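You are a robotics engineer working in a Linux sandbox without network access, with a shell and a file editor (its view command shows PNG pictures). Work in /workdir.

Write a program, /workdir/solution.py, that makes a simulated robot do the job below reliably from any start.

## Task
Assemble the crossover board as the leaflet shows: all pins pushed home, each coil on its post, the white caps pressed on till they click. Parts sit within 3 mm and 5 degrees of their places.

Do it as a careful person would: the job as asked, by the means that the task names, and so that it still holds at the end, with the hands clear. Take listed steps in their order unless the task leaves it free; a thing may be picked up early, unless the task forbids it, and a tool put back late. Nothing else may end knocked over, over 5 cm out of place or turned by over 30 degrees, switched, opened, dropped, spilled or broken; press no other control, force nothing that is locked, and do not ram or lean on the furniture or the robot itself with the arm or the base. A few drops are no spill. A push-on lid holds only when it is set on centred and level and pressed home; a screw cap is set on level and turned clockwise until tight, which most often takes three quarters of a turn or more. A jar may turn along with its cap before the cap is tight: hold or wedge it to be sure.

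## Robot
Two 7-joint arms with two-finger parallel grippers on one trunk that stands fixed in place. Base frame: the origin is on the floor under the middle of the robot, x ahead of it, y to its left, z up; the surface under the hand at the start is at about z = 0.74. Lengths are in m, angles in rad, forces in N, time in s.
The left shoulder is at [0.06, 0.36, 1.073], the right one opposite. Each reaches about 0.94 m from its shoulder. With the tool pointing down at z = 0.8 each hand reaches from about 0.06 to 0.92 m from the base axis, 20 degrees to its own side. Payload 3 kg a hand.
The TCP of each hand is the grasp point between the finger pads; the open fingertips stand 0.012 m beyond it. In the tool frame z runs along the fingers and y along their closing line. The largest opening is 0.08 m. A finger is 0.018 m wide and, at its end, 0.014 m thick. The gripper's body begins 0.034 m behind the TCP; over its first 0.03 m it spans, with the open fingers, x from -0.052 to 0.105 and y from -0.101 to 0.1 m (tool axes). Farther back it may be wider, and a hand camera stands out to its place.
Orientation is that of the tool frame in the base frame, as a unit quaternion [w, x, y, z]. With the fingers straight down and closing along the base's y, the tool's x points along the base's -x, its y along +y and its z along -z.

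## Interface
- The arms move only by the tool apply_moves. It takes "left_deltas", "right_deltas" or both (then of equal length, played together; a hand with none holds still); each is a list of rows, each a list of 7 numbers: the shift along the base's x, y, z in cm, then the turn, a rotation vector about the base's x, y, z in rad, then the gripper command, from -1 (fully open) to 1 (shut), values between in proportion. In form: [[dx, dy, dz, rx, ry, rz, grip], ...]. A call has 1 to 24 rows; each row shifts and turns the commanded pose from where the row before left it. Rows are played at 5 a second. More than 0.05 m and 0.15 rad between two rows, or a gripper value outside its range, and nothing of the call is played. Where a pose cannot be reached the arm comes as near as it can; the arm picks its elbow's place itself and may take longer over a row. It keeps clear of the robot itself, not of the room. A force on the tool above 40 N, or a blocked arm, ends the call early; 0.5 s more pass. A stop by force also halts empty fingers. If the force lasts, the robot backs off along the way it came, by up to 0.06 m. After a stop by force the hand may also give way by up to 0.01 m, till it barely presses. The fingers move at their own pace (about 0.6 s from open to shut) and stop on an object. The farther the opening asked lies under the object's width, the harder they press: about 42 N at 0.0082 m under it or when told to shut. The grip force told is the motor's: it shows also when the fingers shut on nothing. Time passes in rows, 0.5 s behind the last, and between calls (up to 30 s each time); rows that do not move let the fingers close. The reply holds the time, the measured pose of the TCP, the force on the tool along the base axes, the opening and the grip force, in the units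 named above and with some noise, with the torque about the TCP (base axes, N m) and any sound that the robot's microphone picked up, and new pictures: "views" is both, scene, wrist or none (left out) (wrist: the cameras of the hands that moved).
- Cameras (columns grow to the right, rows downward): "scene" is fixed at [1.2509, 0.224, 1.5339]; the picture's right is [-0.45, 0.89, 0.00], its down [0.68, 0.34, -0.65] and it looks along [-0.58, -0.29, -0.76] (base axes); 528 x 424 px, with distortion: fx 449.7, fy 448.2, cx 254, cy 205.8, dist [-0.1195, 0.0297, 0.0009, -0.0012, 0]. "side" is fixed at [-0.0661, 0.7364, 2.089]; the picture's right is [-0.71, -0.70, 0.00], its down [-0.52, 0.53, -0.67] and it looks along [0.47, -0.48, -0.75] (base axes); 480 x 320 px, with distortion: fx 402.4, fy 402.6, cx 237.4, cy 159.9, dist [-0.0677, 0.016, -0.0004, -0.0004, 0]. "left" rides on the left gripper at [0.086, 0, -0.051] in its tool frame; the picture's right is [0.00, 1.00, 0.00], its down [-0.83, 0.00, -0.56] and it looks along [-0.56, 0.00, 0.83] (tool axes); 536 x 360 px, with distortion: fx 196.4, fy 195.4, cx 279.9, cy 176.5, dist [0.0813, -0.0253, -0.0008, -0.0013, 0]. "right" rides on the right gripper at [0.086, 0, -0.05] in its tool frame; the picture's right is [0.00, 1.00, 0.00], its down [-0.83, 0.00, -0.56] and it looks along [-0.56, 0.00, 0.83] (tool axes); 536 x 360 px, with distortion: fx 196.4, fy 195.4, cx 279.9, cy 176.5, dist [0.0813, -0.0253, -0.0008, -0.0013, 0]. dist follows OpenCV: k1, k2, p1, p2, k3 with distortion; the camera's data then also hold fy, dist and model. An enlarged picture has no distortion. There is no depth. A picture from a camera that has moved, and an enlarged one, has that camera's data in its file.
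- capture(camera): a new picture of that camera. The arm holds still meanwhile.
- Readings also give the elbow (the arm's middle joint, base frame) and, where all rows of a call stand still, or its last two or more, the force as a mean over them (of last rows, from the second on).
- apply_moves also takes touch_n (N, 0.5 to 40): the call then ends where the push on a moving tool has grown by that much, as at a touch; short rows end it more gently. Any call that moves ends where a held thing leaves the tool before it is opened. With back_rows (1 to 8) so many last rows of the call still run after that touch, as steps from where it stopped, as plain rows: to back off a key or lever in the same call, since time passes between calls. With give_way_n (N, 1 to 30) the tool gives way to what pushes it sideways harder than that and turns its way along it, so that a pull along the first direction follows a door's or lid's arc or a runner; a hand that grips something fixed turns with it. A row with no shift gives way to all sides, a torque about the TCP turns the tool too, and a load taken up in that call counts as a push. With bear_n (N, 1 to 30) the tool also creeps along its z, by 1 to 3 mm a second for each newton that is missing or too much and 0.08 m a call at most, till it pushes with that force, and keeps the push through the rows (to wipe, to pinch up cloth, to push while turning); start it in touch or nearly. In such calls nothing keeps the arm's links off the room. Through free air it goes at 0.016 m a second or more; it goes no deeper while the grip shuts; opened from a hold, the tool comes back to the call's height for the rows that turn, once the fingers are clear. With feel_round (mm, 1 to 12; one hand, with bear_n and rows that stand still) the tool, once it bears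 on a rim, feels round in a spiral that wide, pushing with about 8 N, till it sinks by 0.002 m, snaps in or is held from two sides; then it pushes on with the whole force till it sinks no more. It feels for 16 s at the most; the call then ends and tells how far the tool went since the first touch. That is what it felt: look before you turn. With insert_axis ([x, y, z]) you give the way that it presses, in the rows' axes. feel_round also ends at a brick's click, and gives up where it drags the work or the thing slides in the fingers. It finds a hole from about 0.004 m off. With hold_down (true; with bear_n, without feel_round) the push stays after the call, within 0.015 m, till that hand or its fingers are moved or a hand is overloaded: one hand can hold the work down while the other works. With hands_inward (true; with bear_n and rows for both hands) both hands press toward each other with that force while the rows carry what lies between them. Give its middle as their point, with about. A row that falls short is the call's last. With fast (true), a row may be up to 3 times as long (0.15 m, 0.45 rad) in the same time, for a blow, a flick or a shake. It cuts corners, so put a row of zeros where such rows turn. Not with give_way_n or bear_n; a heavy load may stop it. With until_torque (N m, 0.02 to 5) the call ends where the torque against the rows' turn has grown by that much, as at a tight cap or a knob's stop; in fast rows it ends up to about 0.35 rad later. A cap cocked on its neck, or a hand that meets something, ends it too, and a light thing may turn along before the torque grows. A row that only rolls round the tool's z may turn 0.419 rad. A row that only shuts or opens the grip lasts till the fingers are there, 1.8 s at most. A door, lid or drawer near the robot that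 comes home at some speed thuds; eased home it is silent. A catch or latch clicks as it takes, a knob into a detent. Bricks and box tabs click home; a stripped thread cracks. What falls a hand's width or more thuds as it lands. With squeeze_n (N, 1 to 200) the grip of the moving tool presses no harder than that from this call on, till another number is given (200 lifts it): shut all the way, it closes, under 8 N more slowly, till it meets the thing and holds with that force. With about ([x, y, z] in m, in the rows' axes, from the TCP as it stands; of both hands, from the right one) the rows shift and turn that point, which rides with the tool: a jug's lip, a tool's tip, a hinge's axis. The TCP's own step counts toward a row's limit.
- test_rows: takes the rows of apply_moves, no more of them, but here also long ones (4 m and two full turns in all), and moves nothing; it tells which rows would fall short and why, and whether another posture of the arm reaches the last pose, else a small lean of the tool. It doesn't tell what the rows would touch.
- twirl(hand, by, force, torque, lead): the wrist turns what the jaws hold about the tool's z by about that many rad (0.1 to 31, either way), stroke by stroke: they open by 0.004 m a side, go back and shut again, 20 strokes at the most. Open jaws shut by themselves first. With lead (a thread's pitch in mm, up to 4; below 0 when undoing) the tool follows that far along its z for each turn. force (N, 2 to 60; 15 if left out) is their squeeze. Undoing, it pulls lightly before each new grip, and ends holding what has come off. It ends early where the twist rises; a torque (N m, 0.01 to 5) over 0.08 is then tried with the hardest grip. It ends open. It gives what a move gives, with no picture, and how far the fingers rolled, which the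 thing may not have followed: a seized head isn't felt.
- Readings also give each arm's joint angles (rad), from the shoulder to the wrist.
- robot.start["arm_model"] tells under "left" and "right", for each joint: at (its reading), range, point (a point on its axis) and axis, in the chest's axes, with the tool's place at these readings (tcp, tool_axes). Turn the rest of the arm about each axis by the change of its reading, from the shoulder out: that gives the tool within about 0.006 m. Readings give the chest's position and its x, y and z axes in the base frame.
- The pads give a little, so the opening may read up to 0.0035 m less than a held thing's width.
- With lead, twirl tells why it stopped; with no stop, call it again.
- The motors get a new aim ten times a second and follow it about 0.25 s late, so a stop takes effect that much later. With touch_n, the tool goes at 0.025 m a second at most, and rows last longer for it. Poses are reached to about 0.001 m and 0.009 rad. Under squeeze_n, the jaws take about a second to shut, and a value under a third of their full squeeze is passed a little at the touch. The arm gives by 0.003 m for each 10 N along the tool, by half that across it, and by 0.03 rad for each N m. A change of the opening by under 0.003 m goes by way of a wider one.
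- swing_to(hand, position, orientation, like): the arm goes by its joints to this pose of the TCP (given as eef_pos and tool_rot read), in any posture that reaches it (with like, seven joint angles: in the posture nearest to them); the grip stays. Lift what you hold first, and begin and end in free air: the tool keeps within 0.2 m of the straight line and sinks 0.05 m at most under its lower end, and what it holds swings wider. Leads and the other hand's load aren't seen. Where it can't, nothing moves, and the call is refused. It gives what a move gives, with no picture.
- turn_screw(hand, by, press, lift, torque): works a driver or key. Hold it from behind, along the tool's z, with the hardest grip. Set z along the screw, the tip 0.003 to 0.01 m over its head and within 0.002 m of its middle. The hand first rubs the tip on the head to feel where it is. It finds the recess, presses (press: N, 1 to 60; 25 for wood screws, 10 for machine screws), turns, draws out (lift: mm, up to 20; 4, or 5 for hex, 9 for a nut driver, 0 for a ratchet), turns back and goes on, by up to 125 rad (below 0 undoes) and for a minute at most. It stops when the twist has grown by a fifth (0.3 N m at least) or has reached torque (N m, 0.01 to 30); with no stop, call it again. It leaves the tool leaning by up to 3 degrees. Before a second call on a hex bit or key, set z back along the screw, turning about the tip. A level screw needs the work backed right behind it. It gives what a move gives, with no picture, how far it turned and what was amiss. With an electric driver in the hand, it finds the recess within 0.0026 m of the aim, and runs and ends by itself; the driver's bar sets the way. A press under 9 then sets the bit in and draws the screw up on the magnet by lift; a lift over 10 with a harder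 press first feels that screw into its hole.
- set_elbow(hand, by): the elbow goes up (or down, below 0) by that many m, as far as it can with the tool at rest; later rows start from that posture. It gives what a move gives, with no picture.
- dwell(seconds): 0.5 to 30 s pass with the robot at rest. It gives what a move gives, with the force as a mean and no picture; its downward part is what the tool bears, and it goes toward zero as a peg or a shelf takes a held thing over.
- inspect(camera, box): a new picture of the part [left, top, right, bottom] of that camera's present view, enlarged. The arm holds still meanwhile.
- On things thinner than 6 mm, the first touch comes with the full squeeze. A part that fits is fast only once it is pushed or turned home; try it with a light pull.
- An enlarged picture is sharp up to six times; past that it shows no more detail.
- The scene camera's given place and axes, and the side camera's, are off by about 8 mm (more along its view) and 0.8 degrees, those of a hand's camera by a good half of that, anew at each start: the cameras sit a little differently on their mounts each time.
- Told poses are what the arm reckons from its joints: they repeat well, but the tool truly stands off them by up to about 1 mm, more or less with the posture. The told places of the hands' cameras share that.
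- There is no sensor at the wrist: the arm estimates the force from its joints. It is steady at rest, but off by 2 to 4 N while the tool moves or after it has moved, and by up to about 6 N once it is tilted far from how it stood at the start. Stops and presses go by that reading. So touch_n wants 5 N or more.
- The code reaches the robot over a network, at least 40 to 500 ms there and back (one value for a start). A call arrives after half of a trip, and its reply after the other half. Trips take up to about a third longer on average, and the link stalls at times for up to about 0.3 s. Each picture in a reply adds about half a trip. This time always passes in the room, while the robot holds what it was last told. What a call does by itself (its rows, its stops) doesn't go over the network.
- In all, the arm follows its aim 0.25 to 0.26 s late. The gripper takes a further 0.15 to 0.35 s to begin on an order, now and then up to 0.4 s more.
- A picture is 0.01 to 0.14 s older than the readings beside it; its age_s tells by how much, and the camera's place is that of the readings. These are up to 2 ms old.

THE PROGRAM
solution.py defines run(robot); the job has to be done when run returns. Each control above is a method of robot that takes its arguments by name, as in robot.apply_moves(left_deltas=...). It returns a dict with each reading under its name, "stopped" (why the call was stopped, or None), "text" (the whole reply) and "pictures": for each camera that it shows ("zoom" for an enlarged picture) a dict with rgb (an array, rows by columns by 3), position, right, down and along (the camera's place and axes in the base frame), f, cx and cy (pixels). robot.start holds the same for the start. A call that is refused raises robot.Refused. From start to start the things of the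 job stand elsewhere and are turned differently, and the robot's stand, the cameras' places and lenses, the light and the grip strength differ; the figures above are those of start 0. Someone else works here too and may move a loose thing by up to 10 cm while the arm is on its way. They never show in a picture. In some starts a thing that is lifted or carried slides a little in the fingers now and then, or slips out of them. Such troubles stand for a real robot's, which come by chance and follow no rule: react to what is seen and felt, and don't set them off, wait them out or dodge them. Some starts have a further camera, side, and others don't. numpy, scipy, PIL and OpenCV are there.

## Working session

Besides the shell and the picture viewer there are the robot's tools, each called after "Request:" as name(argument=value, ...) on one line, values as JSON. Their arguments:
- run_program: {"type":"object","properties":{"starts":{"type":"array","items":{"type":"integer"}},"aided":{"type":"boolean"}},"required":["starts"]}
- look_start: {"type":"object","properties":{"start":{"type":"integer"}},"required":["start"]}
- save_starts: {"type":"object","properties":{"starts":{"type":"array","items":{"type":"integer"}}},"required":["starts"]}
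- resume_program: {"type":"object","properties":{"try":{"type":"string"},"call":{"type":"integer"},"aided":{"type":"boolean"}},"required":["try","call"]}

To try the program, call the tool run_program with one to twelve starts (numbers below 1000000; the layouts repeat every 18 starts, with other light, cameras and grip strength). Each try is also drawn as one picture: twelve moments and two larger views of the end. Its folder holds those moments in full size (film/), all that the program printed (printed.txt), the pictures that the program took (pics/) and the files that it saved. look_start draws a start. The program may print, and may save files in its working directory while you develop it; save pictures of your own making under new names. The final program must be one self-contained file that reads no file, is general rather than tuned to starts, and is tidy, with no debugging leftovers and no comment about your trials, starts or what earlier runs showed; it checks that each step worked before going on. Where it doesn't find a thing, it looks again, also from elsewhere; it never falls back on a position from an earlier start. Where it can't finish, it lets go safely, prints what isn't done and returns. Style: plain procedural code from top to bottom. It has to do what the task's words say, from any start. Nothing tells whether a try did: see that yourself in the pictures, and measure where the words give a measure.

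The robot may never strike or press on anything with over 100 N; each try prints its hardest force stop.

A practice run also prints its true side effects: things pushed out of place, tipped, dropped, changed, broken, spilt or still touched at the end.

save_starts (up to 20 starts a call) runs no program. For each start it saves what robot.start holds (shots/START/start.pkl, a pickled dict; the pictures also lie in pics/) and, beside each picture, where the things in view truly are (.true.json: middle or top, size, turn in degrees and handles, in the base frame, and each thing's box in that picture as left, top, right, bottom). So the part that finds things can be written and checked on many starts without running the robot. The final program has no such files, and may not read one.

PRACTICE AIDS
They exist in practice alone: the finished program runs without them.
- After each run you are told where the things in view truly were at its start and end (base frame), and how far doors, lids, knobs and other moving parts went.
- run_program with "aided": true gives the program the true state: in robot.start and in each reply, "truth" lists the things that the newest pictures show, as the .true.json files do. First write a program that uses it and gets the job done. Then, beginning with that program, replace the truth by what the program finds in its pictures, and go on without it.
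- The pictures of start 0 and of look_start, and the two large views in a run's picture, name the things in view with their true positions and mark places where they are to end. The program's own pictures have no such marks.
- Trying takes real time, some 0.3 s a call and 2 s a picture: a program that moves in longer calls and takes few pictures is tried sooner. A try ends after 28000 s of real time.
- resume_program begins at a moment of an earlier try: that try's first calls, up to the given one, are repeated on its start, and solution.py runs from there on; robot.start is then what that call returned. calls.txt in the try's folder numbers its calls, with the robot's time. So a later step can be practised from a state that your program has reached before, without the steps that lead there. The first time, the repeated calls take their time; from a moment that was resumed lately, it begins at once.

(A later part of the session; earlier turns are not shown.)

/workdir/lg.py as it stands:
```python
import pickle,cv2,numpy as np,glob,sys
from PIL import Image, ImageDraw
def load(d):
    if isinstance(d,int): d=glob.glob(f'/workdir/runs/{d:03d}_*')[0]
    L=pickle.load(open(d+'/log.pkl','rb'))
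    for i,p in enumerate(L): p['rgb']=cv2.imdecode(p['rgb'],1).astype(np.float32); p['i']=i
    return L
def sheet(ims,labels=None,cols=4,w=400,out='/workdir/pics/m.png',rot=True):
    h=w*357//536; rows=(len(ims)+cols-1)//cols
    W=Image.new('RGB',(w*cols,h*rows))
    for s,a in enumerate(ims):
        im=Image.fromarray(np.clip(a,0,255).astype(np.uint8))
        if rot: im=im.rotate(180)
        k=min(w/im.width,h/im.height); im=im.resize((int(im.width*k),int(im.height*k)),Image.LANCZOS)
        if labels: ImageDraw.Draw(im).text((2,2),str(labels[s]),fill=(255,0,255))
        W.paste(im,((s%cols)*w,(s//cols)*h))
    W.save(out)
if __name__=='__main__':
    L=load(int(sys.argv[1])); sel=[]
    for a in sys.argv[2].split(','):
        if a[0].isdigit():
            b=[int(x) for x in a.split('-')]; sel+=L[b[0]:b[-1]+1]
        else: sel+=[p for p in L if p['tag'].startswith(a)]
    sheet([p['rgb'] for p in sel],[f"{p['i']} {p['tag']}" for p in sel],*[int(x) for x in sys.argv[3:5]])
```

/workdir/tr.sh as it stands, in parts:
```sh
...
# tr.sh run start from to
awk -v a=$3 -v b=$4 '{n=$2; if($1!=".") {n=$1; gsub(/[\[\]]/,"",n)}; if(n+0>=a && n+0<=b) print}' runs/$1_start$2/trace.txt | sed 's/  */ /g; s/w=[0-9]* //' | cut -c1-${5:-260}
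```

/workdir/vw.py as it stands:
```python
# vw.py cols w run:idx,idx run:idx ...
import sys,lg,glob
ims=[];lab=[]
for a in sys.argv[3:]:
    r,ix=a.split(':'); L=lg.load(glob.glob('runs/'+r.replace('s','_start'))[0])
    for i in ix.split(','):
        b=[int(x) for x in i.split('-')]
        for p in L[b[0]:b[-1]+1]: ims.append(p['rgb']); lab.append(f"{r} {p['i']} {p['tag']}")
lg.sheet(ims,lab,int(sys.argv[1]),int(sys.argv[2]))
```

```bash
cd /workdir && python3 sm.py 17 1500
```

```text
220 END 1637.6 14  | R2:DROP exam p20 0.94 z0.08 lyin-zr exam p26 0.98 z-0. stan-xr felt0.5 exam p32 0.95 z1. seat-yr | C2:DROP exam p43 0.91 z1. seat-yr | C3:DROP exam p57 0.93 z-0. openTIGHT-xr exam p63 0.95 z-0. stan-yr slid2(q0.93) felt8.1 felt8.2 felt8.5 felt7.7 felt7.8 exam p74 0.97 z-0. stan-yr felt5.7 felt5.6 slid-3(q0.68) felt2.6 exam p82 0.89 z-0. stan-yr slid3(q1.0) felt1.5 exam p88 0.76 z1. seat-yr | medium:DROP exam p99 0.97 z1. seat-yr slid2(q0.62) | large:felt-0.8 | cap-medium:near q0.0 p114 exam p116 0.96 z1. seat-yl DROP exam p121 0.98 z1. seat-yl
221 END 3254.6 14  | R2:DROP exam p20 0.94 z-0.99 open-yr exam p26 0.89 z-1. lyin-xl slid-3(q1.0) exam p32 0.99 z0. stan-xr felt0.2 exam p38 0.95 z1. seat-yr | R3:DROP exam p46 0.92 z0. lyin-zr exam p52 0.99 z-0. stan-xr felt0.2 exam p58 0.98 z1. seat-yr | C4:DROP exam p69 0.84 z-0. stan-xr felt0.2 exam p75 0.91 z1. seat-yr | J1:DROP exam p86 0.79 z0. lyin-xr exam p92 0.92 z0. stan-xr felt0.2 exam p98 0.87 z1. seat-yr | medium:near q0.67 p110 | large:felt-0.3 | cap-large:DROP exam p130 0.99 z-0.86 lyin-xl exam p136 1.00 z-1. lyin-xl exam p142 1.00 z-1. lyin-xl exam p148 1.00 z-1. lyin-xl exam p154 1.00 z-1. lyin-xl exam p160 1.00 z-1. lyin-xl slid4(q0.73) exam p166 1.00 z-1. lyin-xl exam p172 0.99 z-1. lyin-xl slid7(q0.5)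 exam p178 1.00 z-1. lyin-xl exam p184 1.00 z-1. lyin-xl slid6(q0.56) exam p190 1.00 z-1. lyin-xl slid4(q0.31) exam p196 1.00 z-1. lyin-xl slid5(q0.63) exam p202 1.00 z-1. lyin-xl exam p208 1.00 z-1. lyin-xr exam p214 1.00 z-1. lyin-xl slid4(q0.7) exam p220 1.00 z-1. lyin-xl slid5(q0.71) exam p226 1.00 z-1. lyin-xl exam p232 1.00 z-1. lyin-xl slid6(q0.57) exam p238 1.00 z-1. lyin-xl slid3(q0.72) exam p244 1.00 z-1. lyin-xl slid3(q0.67) exam p250 1.00 z-1. lyin-xl exam p256 1.00 z-1. lyin-xl slid8(q0.33) exam p262 1.00 z-1. lyin-xl slid2(q0.67) FAILED
222 END 1056.7 14  | R2:DROP exam p20 0.92 z0. lyin-xr slid-2(q0.97) exam p26 0.98 z-0. stan-xr felt-0.7 exam p32 0.94 z1. seat-yr | medium:DROP exam p58 0.93 z1. seat-xr | large:DROP exam p70 0.97 z1. seat-yl | cap-medium:DROP exam p78 0.87 z1. seat-yr | cap-large:DROP exam p89 0.95 z1. seat-yl
223 END 932.9 14  | R1:exam p15 0.93 z1. DROP exam p20 0.91 z1. seat-yr | R3:DROP exam p31 0.93 z-0. lyin-xr exam p37 0.98 z-0. stan-xr exam p43 0.96 z1. seat-yr | J1:exam p55 0.81 z1. | medium:DROP exam p69 0.79 z1. seat-xr | large:DROP exam p82 0.94 z1. seat-xl | cap-large:DROP exam p97 0.97 z1. seat-yl
224 END 2001.4 14  | R1:DROP exam p17 0.89 z-0. lyin-xr exam p23 0.99 z-0. stan-xr felt6.5 felt5.5 felt-6.8 exam p31 0.98 z-0. lyin-xr exam p37 0.97 z-0. stan-xr felt5.9 felt6.1 felt6.2 slid3(q0.83) exam p46 0.98 z-0. stan-xl slid1(q0.24) felt6.9 slid-23(q0.47) exam p53 0.47 z0. exam p57 0.79 z0.88 seat-xr near q0.68 p60 | R3:exam p67 0.82 z0. lyin-xl near q0.48 p70 exam p72 0.88 z0. lyin-xl exam p78 0.98 z-0. stan-xr felt0.3 exam p84 0.99 z1. seat-yr | C3:DROP exam p101 0.85 z-0. stan-xr exam p107 0.80 z1. seat-xr | medium:DROP exam p118 0.93 z1. seat-yl felt-1. | small:DROP exam p127 0.93 z1. seat-xl near q0.67 p130 | cap-medium:DROP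 exam p140 0.70 z-1. open-yr near q0.6 p143 slid2(q0.74) exam p146 1.00 z1. seat-xr | cap-small:slid6(q0.49) slid-5(q0.81) exam p156 0.98 z1. seat-yl
225 END 1679.6 14  | C4:DROP exam p29 0.91 z0. stan-xr felt5.7 slid-4(q0.6) felt1.9 exam p36 0.95 z-0. TR TR TR TR TR TR TR TR TR TR TR TR stan-xr slid-10(q0.81) exam p42 0.93 z-0. TR TR TR TR TR TR TR TR TR TR TR TR stan-xr slid2(q0.98) felt6.4 felt6.8 slid-13(q0.82) exam p50 0.94 z-0. TR TR TR TR TR TR TR TR TR stan-xr felt6.2 felt6.3 felt6.5 exam p63 0.91 z-0. TR TR TR TR TR TR TR TR TR TR TR TR stan-xr slid-4(q0.68) felt-4.7 exam p69 0.96 z1. seat-yr | medium:felt1.5 | small:DROP exam p90 0.94 z1. seat-yl | large:DROP exam p99 0.97 z1. seat-yl | cap-small:DROP exam p111 0.91 z-1. open-yl exam p117 1.00 z-1. lyin-xl slid7(q0.3) exam p123 1.00 z0. stan-xr slid-3(q0.66) exam p129 1.00 z1. seat-yr | cap-large:DROP exam p137 0.97 z0. lyin-xl exam p143 0.99 z0. stan-xr slid-10(q0.92) exam p149 1.00 z1. seat-yl slid3(q0.87)
226 END 1381.4 14  | R1:DROP exam p17 0.97 z0. lyin-xl exam p23 0.98 z-0. stan-xr felt-0.9 exam p29 0.96 z1. seat-yr | C2:DROP exam p43 0.98 z0. lyin-xr exam p49 0.92 z0. stan-xr felt0.3 exam p55 0.94 z1. seat-yr | C4:DROP exam p63 0.99 z0. stan-yr felt-0.1 exam p69 0.96 z1. seat-yr | C3:DROP exam p80 0.88 z-1. lyin-xr exam p86 0.97 z-0. stan-yr felt0.3 exam p92 0.83 z1. seat-yr | medium:near q0.0 p101 exam p103 0.95 z1. seat-yl | small:felt-0.9 | cap-small:DROP exam p123 1.00 z1. seat-yl
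227 END 1623.0 14  | R2:DROP exam p20 0.83 z0. lyin-xr exam p26 0.86 z0. stan-xr felt1. exam p32 0.89 z0.99 seat-yr | C3:felt4.1 | medium:LOST DROP exam p59 0.91 z1. seat-yl | large:DROP exam p72 0.97 z0.99 seat-yl | cap-medium:DROP exam p81 0.20 z1. exam p99 0.48 z-0.4 exam p132 0.37 z0.35 exam p139 0.41 z1. exam p149 0.40 z0.61 exam p152 0.23 z1. exam p155 0.27 z-1. exam p158 0.49 z-0. exam p164 0.41 z-0.29 exam p180 0.23 z0. exam p183 0.24 z1. FAILED | cap-large:DROP exam p196 0.94 z1. seat-yl
228 END 2543.4 14  | R2:DROP exam p20 0.96 z1. seat-yr | C2:slid-20(q0.98) exam p33 0.92 z1. seat-yr | J1:slid-6(q0.93) felt0.6 exam p46 0.90 z1. seat-yr | C3:DROP exam p54 0.94 z0. stan-yr felt-1.9 exam p60 0.79 z1. seat-xr | medium:DROP exam p71 0.85 z1. seat-xr near q0.66 p74 | cap-medium:near q0.0 p86 exam p88 1.00 z1. seat-xr | cap-small:DROP exam p96 0.90 z1. stan-xl exam p102 1.00 z1. seat-yr | cap-large:DROP exam p110 1.00 z-1. lyin-xl slid2(q0.86) exam p116 1.00 z-1. lyin-xl exam p122 0.99 z-1. lyin-xl exam p128 1.00 z-1. lyin-xl exam p134 1.00 z-1. lyin-xl exam p140 0.99 z-1. lyin-xl exam p146 1.00 z-1. lyin-xl exam p152 1.00 z-1. lyin-xl exam p158 1.00 z-1. lyin-xl exam p164 0.99 z-1. lyin-xr exam p170 0.98 z-1. lyin-xl exam p176 0.99 z-1. lyin-xl exam p182 1.00 z-1. lyin-xl exam p188 0.99 z-1. lyin-xr exam p194 0.99 z0. stan-xl slid-8(q0.84) exam p200 1.00 z1. seat-yl
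229 END 1199.0 14  | C2:DROP exam p26 0.97 z-0. stan-xr exam p32 0.94 z1. seat-yr | C3:DROP exam p46 0.94 z0. openTIGHT-xl exam p52 0.94 z-0. stan-xr felt0.1 exam p58 0.80 z1. seat-xr | small:DROP exam p73 0.94 z1. seat-yl | large:DROP exam p82 0.95 z1. seat-yl | cap-small:DROP exam p94 0.97 z1. seat-yl
230 END 1437.1 14  | R2:DROP exam p20 0.79 z-0. lyin-xr near q0.69 p23 exam p26 0.98 z-0. stan-xr felt0.1 exam p32 0.97 z1. seat-yr | C2:DROP exam p43 0.95 z1. seat-yr | J1:exam p54 0.32 z-0. exam p57 0.26 z0. exam p61 0.24 z0. DROP exam p73 0.30 z0. exam p76 0.32 z0. exam p80 0.27 z0. exam p89 0.28 z0. exam p92 0.29 z0. exam p97 0.30 z0. FAILED | small:DROP exam p114 0.94 z1. seat-yl | cap-medium:DROP exam p127 0.94 z-0. lyin-xl exam p133 0.93 z-0. stan-xr slid4(q0.31) exam p139 1.00 z1. seat-yr
231 END 2144.8 14  | R1:slid-6(q0.9) | C2:DROP exam p26 0.89 z1. seat-yr | C4:DROP exam p34 0.92 z0. lyin-zr exam p40 0.93 z0. stan-xl exam p49 0.94 z0. stan-xr felt0.5 exam p55 0.91 z1. seat-yr | J1:exam p63 0.36 z0. exam p66 0.28 z-0. exam p72 0.96 z1. | C3:DROP exam p80 0.86 z-0. lyin-xr exam p86 0.95 z-0. TR TR TR stan-xr felt0. exam p92 0.78 z1. seat-yr | small:felt-2.2 | cap-medium:DROP exam p118 0.51 z0. exam p121 0.22 z-0. exam p124 0.18 z1. exam p141 0.73 z-1. lyin-xl slid-3(q0.71) exam p147 1.00 z-1. lyin-xl exam p153 1.00 z-1. lyin-xl exam p159 1.00 z-1. lyin-xl exam p165 1.00 z-1. lyin-xl exam p170 1.00 z-1. lyin-xr exam p176 0.97 z0.08 stan-xr slid-4(q0.47) exam p182 1.00 z1. seat-yr | cap-large:DROP exam p193 0.98 z1. seat-yl
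```

```bash
cd /workdir && grep -n "p23\b" runs/017_start224/trace.txt | head -3; awk '/examined p23/,/examined p31/' runs/017_start224/trace.txt | sed 's/  */ /g; s/w=[0-9]* //' | cut -c1-330 | grep -v ELBOW | head -70
```

```text
155:[132] examined p23 white resistor [ 0.5994 -0.0289  0.7462] z [-0.86  0.5  -0.  ] x [0.5  0.86 0.  ] q0.99 err=[-0.6  0.4  1.2] true yaw -119.0 tilt 90
[132] examined p23 white resistor [ 0.5994 -0.0289 0.7462] z [-0.86 0.5 -0. ] x [0.5 0.86 0. ] q0.99 err=[-0.6 0.4 1.2] true yaw -119.0 tilt 90
[133] plan stan x right white resistor [ 0.592 -0.024 0.758] tw2.05 lean-54 roll0 -> [ 0.607 -0.316 0.775] tw-0.18 lean30 roll-0 tilt6 [4.2]
 . 134 t=199.8 r n=3 [0.5916, -0.0144, 0.8182] F=[-0.8, 0.4, 0.9] gap=0.0494 elb=-0.22 q6=0.56 
 . 135 t=201.1 r n=2 [0.5923, -0.0176, 0.8182] F=[1.2, 0.1, 0.4] gap=0.0494 elb=-0.19 q6=0.53 
 . 136 t=202.3 r n=1 [0.5919, -0.0185, 0.8174] F=[-0.6, -1.2, 0.3] gap=0.0494 elb=-0.18 q6=0.52 
 . 137 t=203.5 r n=1 [0.5918, -0.02, 0.8179] F=[0.2, -0.4, 1.1] gap=0.0494 elb=-0.17 q6=0.51 
 . 138 t=204.7 r n=1 [0.5922, -0.0214, 0.8174] F=[0.6, -1.1, 1.7] gap=0.0494 elb=-0.15 q6=0.51 
 . 139 t=205.8 r n=1 [0.5926, -0.0225, 0.8177] F=[0.0, -1.5, 1.1] gap=0.0494 elb=-0.14 q6=0.52 
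 . 140 t=207.0 r n=1 [0.5919, -0.0237, 0.8175] F=[0.2, -0.6, 1.8] gap=0.0494 elb=-0.13 q6=0.52 
 . 141 t=208.4 r n=3 [0.5917, -0.0249, 0.8029] F=[1.1, -2.1, 2.4] gap=0.0494 elb=-0.11 q6=0.54 
 . 142 picture 26 pick
[142] near p26 [-0.1 0.6 0. ] 0.2deg q1.00 err=[-0.6 0.9 1.2] true yaw -119.0 tilt 90
 . 143 t=212.2 r n=12 {'touch_n': 8} [0.592, -0.0238, 0.7574] F=[1.8, -1.9, 1.7] gap=0.0494 elb=-0.09 q6=0.50 
 . 144 t=214.7 r n=4 [0.592, -0.0238, 0.7574] F=[1.4, -2.1, 1.1] gap=0.0392 elb=-0.09 q6=0.50 
 . 145 t=216.7 r n=6 [0.5921, -0.0244, 0.826] F=[1.3, -2.4, 1.5] gap=0.0392 elb=-0.12 q6=0.55 
 . 146 t=218.2 r n=2 [0.5924, -0.0343, 0.8317] F=[0.7, 0.4, -0.2] gap=0.0392 elb=-0.13 q6=0.56 
 . 147 t=219.4 r n=1 [0.593, -0.0452, 0.832] F=[1.6, -1.6, 1.2] gap=0.0392 elb=-0.14 q6=0.56 
 . 148 t=220.4 r n=1 [0.5929, -0.0543, 0.8314] F=[1.2, -1.9, 0.9] gap=0.0392 elb=-0.15 q6=0.56 
 . 149 t=221.4 r n=1 [0.5938, -0.0652, 0.832] F=[0.5, 0.0, 0.8] gap=0.0392 elb=-0.16 q6=0.56 
 . 150 t=222.4 r n=1 [0.5942, -0.0756, 0.8321] F=[0.6, 0.0, 1.5] gap=0.0392 elb=-0.17 q6=0.56 
 . 151 t=223.5 r n=1 [0.5949, -0.0854, 0.8322] F=[0.8, -1.6, 2.1] gap=0.0392 elb=-0.18 q6=0.55 
 . 152 t=224.5 r n=1 [0.5955, -0.0961, 0.8322] F=[0.1, -0.2, 1.5] gap=0.0392 elb=-0.19 q6=0.56 
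 . 153 t=225.7 r n=1 [0.5968, -0.107, 0.8322] F=[1.7, -0.9, -0.2] gap=0.0392 elb=-0.20 q6=0.55 
 . 154 t=226.8 r n=1 [0.5968, -0.1179, 0.832] F=[1.0, -1.1, 0.6] gap=0.0392 elb=-0.21 q6=0.54 
 . 155 t=228.1 r n=2 [0.5973, -0.1375, 0.8319] F=[-0.7, -0.3, -0.1] gap=0.0392 elb=-0.23 q6=0.54 
 . 156 t=229.5 r n=2 [0.5984, -0.1592, 0.8325] F=[-0.1, -0.7, 0.2] gap=0.0392 elb=-0.26 q6=0.55 
 . 157 t=231.1 r n=3 [0.5997, -0.1922, 0.832] F=[0.3, 0.5, -0.4] gap=0.0392 elb=-0.27 q6=0.42 
 . 158 t=232.5 r n=3 [0.6019, -0.2255, 0.8325] F=[-0.5, -0.7, -0.5] gap=0.0392 elb=-0.28 q6=0.22 
 . 159 t=233.7 r n=2 [0.6037, -0.2485, 0.8319] F=[-0.7, -1.0, 0.3] gap=0.0392 elb=-0.28 q6=0.09 
 . 160 t=235.0 r n=2 [0.6042, -0.2706, 0.8326] F=[-0.9, -2.2, 0.1] gap=0.0392 elb=-0.29 q6=-0.05 
 . 161 t=236.2 r n=2 [0.606, -0.293, 0.8319] F=[0.0, -2.2, -0.6] gap=0.0392 elb=-0.31 q6=-0.20 
 . 162 t=237.7 r n=3 [0.6069, -0.3156, 0.8317] F=[-1.2, -1.9, 0.2] gap=0.0392 elb=-0.32 q6=-0.34 
 . 163 picture 27 deliver
[163] hold p27 [0. 0.7 0.1] 0.0deg q0.83 gap0.0392 err=[0.9 0. 0.7] true yaw 84.0 tilt 6
 . 164 t=241.4 r n=12 {'touch_n': 8} [0.6074, -0.3157, 0.7851] F=[-0.6, -2.5, 0.3] gap=0.0392 elb=-0.34 q6=-0.45 
 . 165 t=242.4 r n=1 [0.6073, -0.3158, 0.784] F=[-1.3, -1.3, -0.4] gap=0.0392 elb=-0.34 q6=-0.45 
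 . 166 t=243.8 r n=10 {'touch_n': 6} [0.6067, -0.316, 0.7822] F=[-0.1, -1.5, 1.1] gap=0.0392 elb=-0.34 q6=-0.45 stopped in row 3 (right hand): the force on the tool changed by as much as was asked; the commanded pose now lies on the row's line, as far along as the tool got
[166] touch 7.5 False
 . 167 t=261.4 r n=3 {'bear_n': 12, 'feel_round': 4, 'insert_axis': [0, 0, -1]} [0.6074, -0.3152, 0.7812] F=[-3.4, 0.0, 8.1] gap=0.0392 elb=-0.34 q6=-0.45 the right tool went since the first touch: [0.0008, 0.0009, -0.0005]
[167] felt [0.1 1.1 6.5] False
 . 168 t=263.2 r n=5 [0.6079, -0.3165, 0.8289] F=[0.3, -1.7, 0.0] gap=0.0392 elb=-0.32 q6=-0.34 
 . 169 t=264.7 r n=3 [0.6069, -0.3163, 0.8339] F=[0.1, -1.1, -0.1] gap=0.0392 elb=-0.32 q6=-0.33 
 . 170 picture 28 deliver
[170] hold p28 [-0. -0.5 -0.1] 0.0deg q0.71 gap0.0392 err=[-0.2 0.8 0.7] true yaw 84.0 tilt 2
 . 171 t=268.5 r n=12 {'touch_n': 8} [0.6078, -0.3155, 0.7833] F=[0.4, 0.0, -0.1] gap=0.0392 elb=-0.33 q6=-0.44 
 . 172 t=269.5 r n=1 [0.6078, -0.3155, 0.7834] F=[0.1, -0.2, -0.6] gap=0.0392 elb=-0.33 q6=-0.44 
 . 173 t=270.5 r n=1 [0.6069, -0.3159, 0.7845] F=[0.3, -0.7, -0.5] gap=0.0392 elb=-0.33 q6=-0.44 
 . 174 t=272.0 r n=10 {'touch_n': 6} [0.6068, -0.316, 0.7814] F=[0.3, -2.1, 0.8] gap=0.0392 elb=-0.34 q6=-0.45 stopped in row 3 (right hand): the force on the tool changed by as much as was asked; the commanded pose now lies on the row's line, as far along as the tool got
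[174] touch 6.6 False
 . 175 t=289.5 r n=3 {'bear_n': 12, 'feel_round': 4, 'insert_axis': [0, 0, -1]} [0.606, -0.3165, 0.7803] F=[3.0, -3.2, 7.9] gap=0.0392 elb=-0.33 q6=-0.46 the right tool went since the first touch: [-0.0007, -0.0007, -0.0012]
[175] felt [-1.3 -0.7 5.5] False
 . 176 t=291.3 r n=5 [0.6052, -0.3153, 0.829] F=[-0.1, -2.0, -0.5] gap=0.0392 elb=-0.31 q6=-0.33 
 . 177 t=292.8 r n=3 [0.6074, -0.3162, 0.833] F=[-0.2, -1.1, -0.2] gap=0.0392 elb=-0.32 q6=-0.32 
 . 178 picture 29 deliver
[178] hold p29 [0. 0. 1.7] 0.0deg q0.66 gap0.0392 err=[-1.7 0.7 1.6] true yaw 84.0 tilt 8
 . 179 t=296.7 r n=13 {'touch_n': 8} [0.6069, -0.3158, 0.7829] F=[1.1, -2.4, 0.3] gap=0.0392 elb=-0.33 q6=-0.43 
 . 180 t=298.1 r n=10 {'touch_n': 6} [0.6069, -0.316, 0.7803] F=[1.2, -0.7, 1.4] gap=0.0392 elb=-0.33 q6=-0.44 stopped in row 3 (right hand): the force on the tool changed by as much as was asked; the commanded pose now lies on the row's line, as far along as the tool got
[180] touch 7.2 False
 . 181 t=315.2 r n=3 {'bear_n': 12, 'feel_round': 4, 'insert_axis': [0, 0, -1]} [0.6016, -0.3208, 0.7663] F=[-0.1, -2.4, 0.9] gap=0.0392 elb=-0.32 q6=-0.59 right hand out of reach, approached as far as the arm can: row 3 (row 3: joint 6 at its end (1 is at the shoulder); short by 0.0 m and 0.0 rad) | the right tool went since th
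[181] felt [-5.7 -5. -6.8] False
 . 182 t=317.2 r n=4 [0.6017, -0.3208, 0.7663] F=[0.5, -2.5, 1.3] gap=0.048 elb=-0.33 q6=-0.59 
 . 183 t=318.9 r n=4 [0.6015, -0.3213, 0.8139] F=[0.8, -2.1, 0.4] gap=0.048 elb=-0.33 q6=-0.50 
 . 184 t=320.7 r n=2 [0.6051, -0.3201, 0.8286] F=[0.0, -3.2, 0.4] gap=0.0042 elb=-0.32 q6=-0.28 
 . 185 t=321.7 r n=1 [0.6094, -0.3206, 0.8435] F=[1.3, -1.0, 0.7] gap=0.0042 elb=-0.31 q6=-0.04 
 . 186 t=322.8 r n=1 [0.6127, -0.32, 0.8587] F=[-0.1, -0.6, 0.8] gap=0.0042 elb=-0.30 q6=0.18 
 . 187 t=324.0 r n=2 [0.6202, -0.3191, 0.8894] F=[0.6, -2.0, -1.8] gap=0.0042 elb=-0.30 q6=0.60 
 . 188 t=325.2 r n=2 [0.6284, -0.3187, 0.919] F=[1.5, -0.6, -0.6] gap=0.0042 elb=-0.30 q6=1.01 
 . 189 t=326.7 r n=3 [0.6321, -0.3186, 0.9339] F=[1.1, 0.6, -1.2] gap=0.0042 elb=-0.30 q6=1.21 
 . 190 picture 30 scout
[190] seen p30 yellow 0.690 -0.252 q1.00?; white 0.640 -0.248 q0.99?; green 0.683 -0.326 q0.83?; white 0.612 -0.321 q0.63?
```

```bash
cd /workdir && python3 - <<'E'
import lg
L=lg.load('runs/017_start224')
for i in (26,27,28):
    p=L[i]; print(i,p['tag'])
    for t in p['truth']:
        if t['name'] in('white resistor','kitting block'): print('  ',t)
E
```

```text
26 pick
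   {'name': 'white resistor', 'centre': [0.625, -0.241, 0.76], 'size': [0.04, 0.011, 0.023], 'yaw': -95.0, 'tilt': 0, 'foot_top_z': [0.749, 0.772]}
   {'name': 'white resistor', 'centre': [0.603, -0.031, 0.745], 'size': [0.04, 0.011, 0.023], 'yaw': -119.0, 'tilt': 90, 'foot_top_z': [0.74, 0.751]}
   {'name': 'kitting block', 'centre': [0.696, -0.285, 0.748], 'size': [0.15, 0.2, 0.016], 'yaw': -95.0, 'tilt': 0, 'foot_top_z': [0.74, 0.756]}
27 deliver
   {'name': 'white resistor', 'centre': [0.625, -0.241, 0.76], 'size': [0.04, 0.011, 0.023], 'yaw': -95.0, 'tilt': 0, 'foot_top_z': [0.749, 0.772]}
   {'name': 'white resistor', 'centre': [0.616, -0.316, 0.818], 'size': [0.04, 0.011, 0.023], 'yaw': 84.0, 'tilt': 6, 'foot_top_z': [0.805, 0.83]}
   {'name': 'kitting block', 'centre': [0.696, -0.285, 0.748], 'size': [0.15, 0.2, 0.016], 'yaw': -95.0, 'tilt': 0, 'foot_top_z': [0.74, 0.756]}
28 deliver
   {'name': 'white resistor', 'centre': [0.629, -0.242, 0.76], 'size': [0.04, 0.011, 0.023], 'yaw': -96.0, 'tilt': 0, 'foot_top_z': [0.749, 0.772]}
   {'name': 'white resistor', 'centre': [0.617, -0.318, 0.82], 'size': [0.04, 0.011, 0.023], 'yaw': 84.0, 'tilt': 2, 'foot_top_z': [0.808, 0.832]}
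   {'name': 'kitting block', 'centre': [0.699, -0.286, 0.748], 'size': [0.15, 0.2, 0.016], 'yaw': -96.0, 'tilt': 0, 'foot_top_z': [0.74, 0.756]}
```

```bash
cd /workdir && for d in runs/017_start* runs/016_start*; do grep -v '^   \.' $d/trace.txt | awk -v d=${d#runs/} '/plan /{p=($3=="stan" && $0 !~ /cap |coil/); if(p) printf "\n%s %s %s %s: ", d,$4,$6,$(NF-1)} p && /touch|felt/{sub(/^\[[0-9]*\] /,""); gsub(/ False/,""); gsub(/  */," "); printf "%s; ", $0}'; done; echo
```

```text
017_start220 x green tilt0: touch 0.5; felt [0.6 1.1 0.5]; 
017_start220 y blue [3.1,: touch 8.1; felt [0.7 1.1 8.1]; touch 8.2; felt [0.6 1.5 8.2]; touch 8.6; felt [1.5 1.3 8.5]; touch 7.8; felt [1.9 0.7 7.7]; touch 8.1; felt [1.5 0.7 7.8]; touch 0.9; 
017_start220 y blue [3.1,: touch 5.6; felt [0.2 0.6 5.7]; touch 5.8; felt [0.7 0.1 5.6]; touch 2.8; felt [0.3 1.4 2.6]; 
017_start220 y blue tilt0: touch 1.4; felt [0.2 1.5 1.5]; 
017_start221 x green tilt0: touch 0.3; felt [ 1.4 -0.1 0.2]; 
017_start221 x white tilt0: touch 0.1; felt [0.6 0.4 0.2]; 
017_start221 x yellow tilt11: touch 6.0; felt [-1.6 -1.5 0.2]; 
017_start221 x orange tilt11: touch 5.6; felt [ 0.8 -0.2 0.2]; 
017_start222 x green [4.2,: touch 5.7; felt [ 1.6 2. -0.7]; 
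017_start223 x white tilt0: touch -0.0; 
017_start224 x white tilt6: touch 7.5; felt [0.1 1.1 6.5]; touch 6.6; felt [-1.3 -0.7 5.5]; touch 7.2; felt [-5.7 -5. -6.8]; 
017_start224 x white [4.4,: touch 6.2; felt [0.7 2.3 5.9]; touch 6.1; felt [2.1 0.2 6.1]; touch 6.4; felt [0.6 0.8 6.2]; touch 2.8; 
017_start224 x white [4.7,: touch 7.3; felt [ 1. -0.8 6.9]; touch -16.0; 
017_start224 x white [4.2,: touch 0.5; felt [0.9 1.2 0.3]; 
017_start224 x blue tilt6: touch -0.8; 
017_start225 x yellow tilt11: touch 5.7; felt [-0.4 1.4 5.7]; touch 2.0; felt [1.3 2. 1.9]; 
017_start225 x yellow tilt11: touch -6.0; 
017_start225 x yellow tilt11: touch 6.9; felt [0.1 0.8 6.4]; touch 7.0; felt [0.2 1.7 6.8]; touch -5.9; 
017_start225 x yellow tilt11: touch 6.3; felt [-0. 1.2 6.2]; touch 6.0; felt [0.8 0.9 6.3]; touch 6.6; felt [0.7 1.5 6.5]; touch 1.2; 
017_start225 x yellow tilt11: touch 0.8; felt [-3.1 -1.7 -4.7]; 
017_start226 x white tilt6: touch 0.2; felt [-1.1 -0.1 -0.9]; 
017_start226 x yellow [3.0,: touch 0.6; felt [ 1. -0.8 0.3]; 
017_start226 y yellow tilt11: touch 0.2; felt [-0.9 0.1 -0.1]; 
017_start226 y blue tilt11: touch 1.1; felt [0.7 1.5 0.3]; 
017_start227 x green tilt0: touch 1.4; felt [0.1 0.6 1. ]; 
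017_start228 y blue tilt11: touch 0.2; felt [-0.1 -1.4 -1.9]; 
017_start229 x yellow tilt11: touch -1.0; 
017_start229 x blue tilt0: touch 0.2; felt [0.7 1.2 0.1]; 
017_start230 x green tilt0: touch 0.5; felt [ 1.6 -1.2 0.1]; 
017_start231 x yellow [3.3,: touch 60.6; touch 60.8; touch 60.8; touch 0.4; 
017_start231 x yellow [3.3,: touch 5.9; felt [ 0.3 -2.4 0.5]; 
017_start231 x blue tilt6: touch 0.4; felt [0.3 0.7 0. ]; 
```

```bash
cd /workdir && python3 vw.py 2 800 017s224:27,28 017s220:67 017s225:33
```

```text
(no output)
```

View /workdir/pics/m.png

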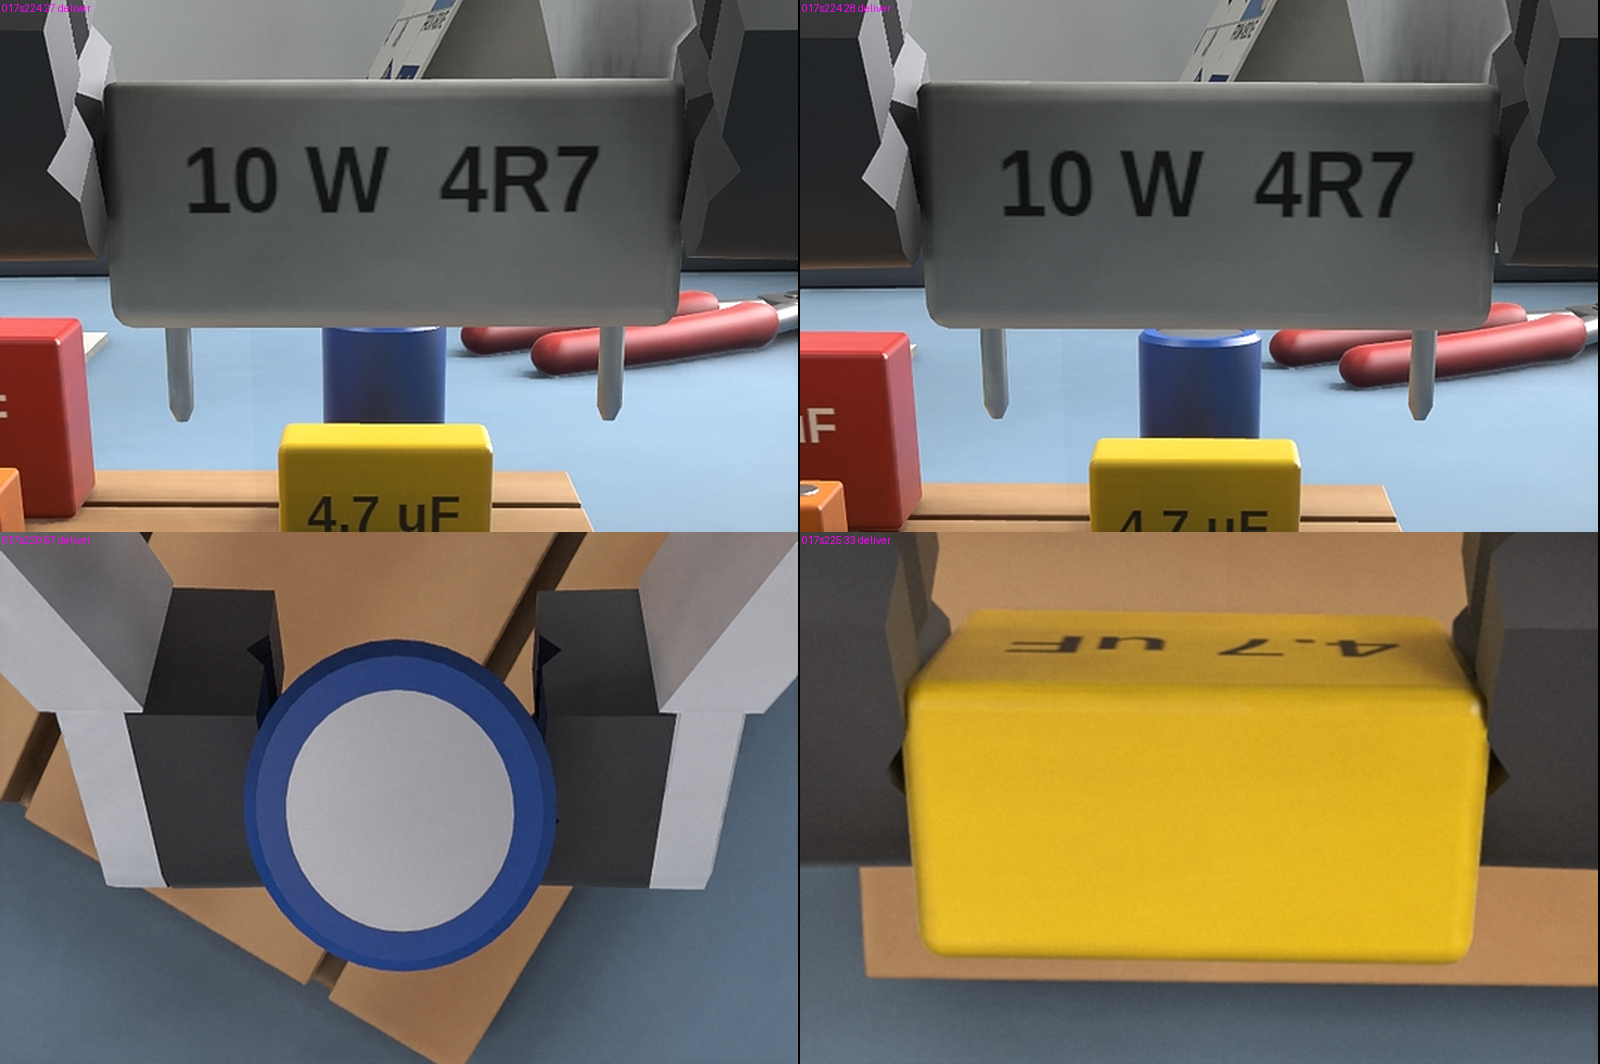

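```bash
cd /workdir && python3 t18.py 017s227:80:81 017s227:98:99 017s231:117:118 017s231:140:141 2>&1 | cut -c1-400; grep -n "seen p80\|seen p98\|seen p117" runs/017_start227/trace.txt runs/017_start231/trace.txt | cut -c1-400
```

```text
017s227:80:81 cap 0.4
[0] seen p80 cap 0.727 -0.094 q0.63?; cap 0.684 0.025 q0.60?; cap 0.796 -0.017 q0.48?; cap 0.794 -0.102 q0.46?; cap 0.832 -0.139 q0.44?; cap 0.729 -0.001 q0.31?; cap 0.683 -0.052 q0.28?
[0] ends cap [0.14  0.109] [0.   3.14]
[0] examined p81 cap [ 0.7967 -0.1021  0.75  ] z [0. 0. 1.] x [-1.    0.08  0.  ] q0.20 err=[ 21.7   1.9 -35. ] true yaw -17.0 tilt 87
False 0.7
017s227:98:99 cap 0.0
[0] seen p98 
Traceback (most recent call last):
  File "/workdir/t18.py", line 18, in <module>
    t=min([t for t in th if t['kind']==kind],key=lambda t:apart(t['pose'][:3,3],c)); t0=time.time()
ValueError: min() iterable argument is empty
runs/017_start227/trace.txt:671:[545] seen p80 cap 0.727 -0.094 q0.63?; cap 0.684 0.025 q0.60?; cap 0.796 -0.017 q0.48?; cap 0.794 -0.102 q0.46?; cap 0.832 -0.139 q0.44?; cap 0.729 -0.001 q0.31?; cap 0.683 -0.052 q0.28?
```

View /workdir/pics/m.png

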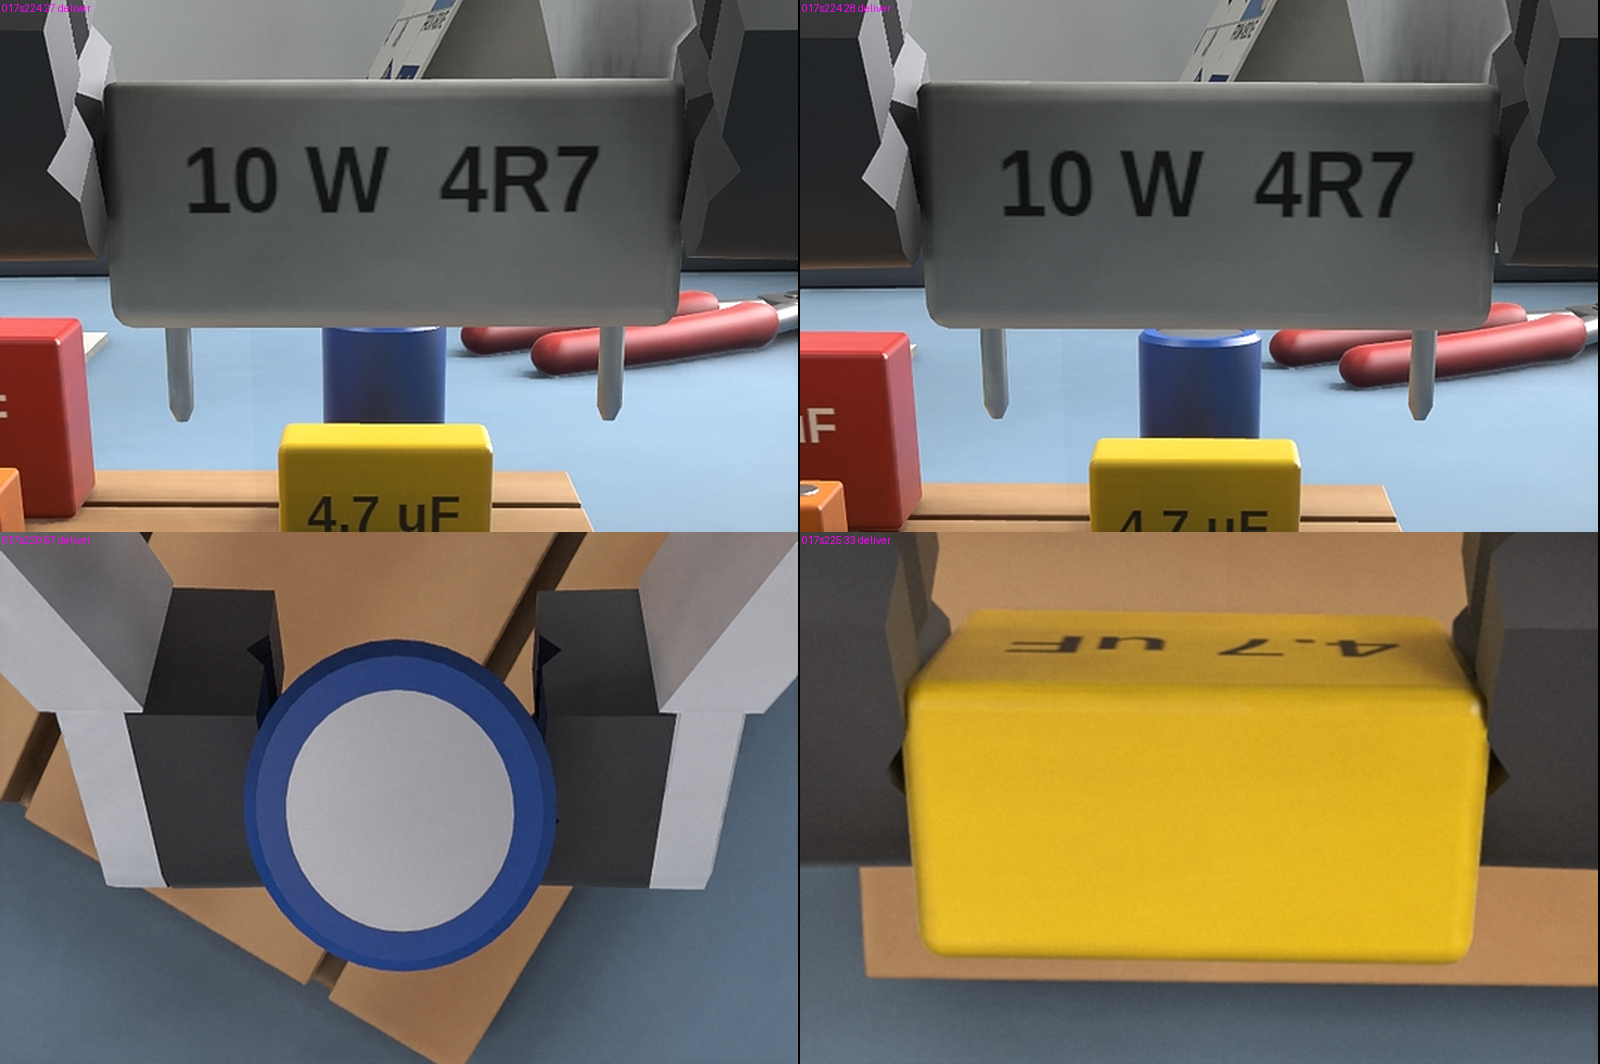

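```bash
cd /workdir && grep -v '^   \.' runs/017_start227/trace.txt | awk '/DROP cap on the medium/,/FAILED/' | cut -c1-260 | head -24; grep -v '^   \.' runs/017_start231/trace.txt | awk '/DROP cap on the medium/,/plan/' | cut -c1-260; python3 t18.py 017s227:80:81 017s231:117:118 2>&1 | cut -c1-400
```

```text
[538] DROP cap on the medium coil [ 0.791 -0.096  0.819]
[545] seen p80 cap 0.727 -0.094 q0.63?; cap 0.684 0.025 q0.60?; cap 0.796 -0.017 q0.48?; cap 0.794 -0.102 q0.46?; cap 0.832 -0.139 q0.44?; cap 0.729 -0.001 q0.31?; cap 0.683 -0.052 q0.28?
[556] ends cap [0.14  0.109] [0.   3.14]
[556] examined p81 cap [ 0.7967 -0.1021  0.75  ] z [0. 0. 1.] x [-1.    0.08  0.  ] q0.20 err=[ 21.7   1.9 -35. ] true yaw -17.0 tilt 87
[616] ends cap [0.14  0.265] [1.16 1.98]
[616] examined p99 cap [0.6902 0.0001 0.7802] z [ 0.3  -0.87 -0.4 ] x [ 0.69  0.49 -0.54] q0.48 err=[-84.8 104.1  -4.8] true yaw -17.0 tilt 87
[626] seen p102 cap 0.761 0.324 q1.00; cap 0.675 0.187 q1.00; cap 0.725 0.080 q0.50?
[645] seen p106 cap 0.700 -0.011 q0.99?; cap 0.840 -0.084 q0.78?; cap 0.792 -0.090 q0.49?; cap 0.728 0.086 q0.37?; cap 0.729 -0.122 q0.33?; cap 0.677 0.099 q0.33?; cap 0.727 -0.006 q0.32?; cap 0.678 0.041 q0.23?
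[737] block [ 0.781  -0.2902] 99.3 1.7
[737] seen p131 cap 0.835 -0.122 q0.51?; cap 0.798 -0.110 q0.43?
[750] ends cap [0.14  0.048] [1.21 1.93]
[750] examined p132 cap [ 0.7918 -0.1162  0.7643] z [0.07 0.93 0.35] x [-0.89  0.22 -0.4 ] q0.37 err=[ 16.8 -12.2 -20.7] true yaw -17.0 tilt 87
[767] seen p138 cap 0.680 -0.048 q0.64?; cap 0.680 0.040 q0.48?; cap 0.676 0.094 q0.48?
[780] ends cap [0.14  0.033] [0.   3.14]
[780] examined p139 cap [ 0.6902 -0.0045  0.7791] z [0. 0. 1.] x [0.01 1.   0.  ] q0.41 err=[-84.8  99.5  -5.9] true yaw -17.0 tilt 87
[807] seen p148 cap 0.791 0.083 q0.74?; cap 0.798 -0.116 q0.67?; cap 0.702 0.006 q0.56?; cap 0.727 -0.097 q0.33?; cap 0.728 -0.004 q0.32?; cap 0.678 -0.046 q0.28?
[818] ends cap [0.14  0.006] [0.91 2.23]
[818] examined p149 cap [ 0.7898 -0.108   0.7503] z [0.07 0.79 0.61] x [ 1.   -0.04 -0.07] q0.40 err=[ 14.8  -4.  -34.7] true yaw -17.0 tilt 87
[829] ends cap [0.14  0.024] [0.   3.14]
[829] examined p152 cap [ 0.7595 -0.0776  0.7386] z [0. 0. 1.] x [0.25 0.97 0.  ] q0.23 err=[-15.5  26.4 -46.4] true yaw -17.0 tilt 87
[839] ends cap [0.14  0.227] [0.   3.14]
[839] examined p155 cap [0.7003 0.0025 0.7649] z [ 0. -0. -1.] x [0.88 0.47 0.  ] q0.27 err=[-74.7 106.5 -20.1] true yaw -17.0 tilt 87
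[849] ends cap [0.059 0.14 ] [1.57 1.57]
[849] examined p158 cap [ 0.6903 -0.0021  0.78  ] z [-0.67 -0.74 -0.  ] x [-0.74  0.67  0.  ] q0.49 err=[-84.7 101.9  -5. ] true yaw -17.0 tilt 87
[802] DROP cap on the medium coil [ 0.751 -0.02   0.822]
[814] seen p114 cap 0.699 -0.011 q0.99?; cap 0.770 -0.028 q0.84?; cap 0.730 -0.123 q0.37?; cap 0.727 0.086 q0.36?; cap 0.677 -0.090 q0.31?; cap 0.674 0.100 q0.30?; cap 0.677 0.041 q0.23?
[835] ends cap [0.189 0.14 ] [1.57 1.57]
[835] examined p118 cap [ 0.6896 -0.0014  0.7802] z [ 0.92 -0.39  0.  ] x [0.39 0.92 0.  ] q0.51 err=[-72.4  20.6  21.2] true yaw -135.0 tilt 180
[845] ends cap [0.025 0.14 ] [1.57 1.57]
[845] examined p121 cap [ 0.7396 -0.1442  0.7284] z [-0.1  1.  -0. ] x [1.  0.1 0. ] q0.22 err=[ -22.4 -122.2  -30.6] true yaw -135.0 tilt 180
[855] ends cap [0.14  0.067] [0.   3.14]
[855] examined p124 cap [ 0.6692 -0.1113  0.7546] z [0. 0. 1.] x [-0.93  0.36  0.  ] q0.18 err=[-92.8 -89.3  -4.4] true yaw -135.0 tilt 180
[889] block [0.9826 0.0231] -154.1 107.1
[889] seen p136 cap 0.682 0.247 q1.00; cap 0.753 0.291 q1.00; cap 0.725 0.083 q0.40?
[907] seen p140 cap 0.699 -0.011 q1.00?; cap 0.769 -0.027 q0.98?; cap 0.727 0.086 q0.47?; cap 0.671 0.102 q0.30?; cap 0.677 0.041 q0.27?; cap 0.677 -0.090 q0.26?
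[919] ends cap [0.14 0.42] [0.   3.14]
[919] examined p141 cap [ 0.7615 -0.0229  0.7593] z [ 0. -0. -1.] x [0.18 0.98 0.  ] q0.73 err=[-0.5 -0.9  0.3] true yaw -135.0 tilt 180
[925] plan lyin x left cap [ 0.756 -0.022  0.769] tw-0.32 lean12 roll-0 -> [ 0.576 -0.027  0.761] tw-1.17 lean-49 roll-0 tilt119 [5.4, 4.7]
017s227:80:81 cap 0.4
[0] seen p80 cap 0.727 -0.094 q0.63?; cap 0.684 0.025 q0.60?; cap 0.796 -0.017 q0.48?; cap 0.794 -0.102 q0.46?; cap 0.832 -0.139 q0.44?; cap 0.729 -0.001 q0.31?; cap 0.683 -0.052 q0.28?
[0] ends cap [0.14  0.109] [0.   3.14]
[0] examined p81 cap [ 0.7967 -0.1021  0.75  ] z [0. 0. 1.] x [-1.    0.08  0.  ] q0.20 err=[ 21.7   1.9 -35. ] true yaw -17.0 tilt 87
False 0.7
017s231:117:118 cap 0.0
[0] seen p117 
Traceback (most recent call last):
  File "/workdir/t18.py", line 18, in <module>
    t=min([t for t in th if t['kind']==kind],key=lambda t:apart(t['pose'][:3,3],c)); t0=time.time()
ValueError: min() iterable argument is empty
```

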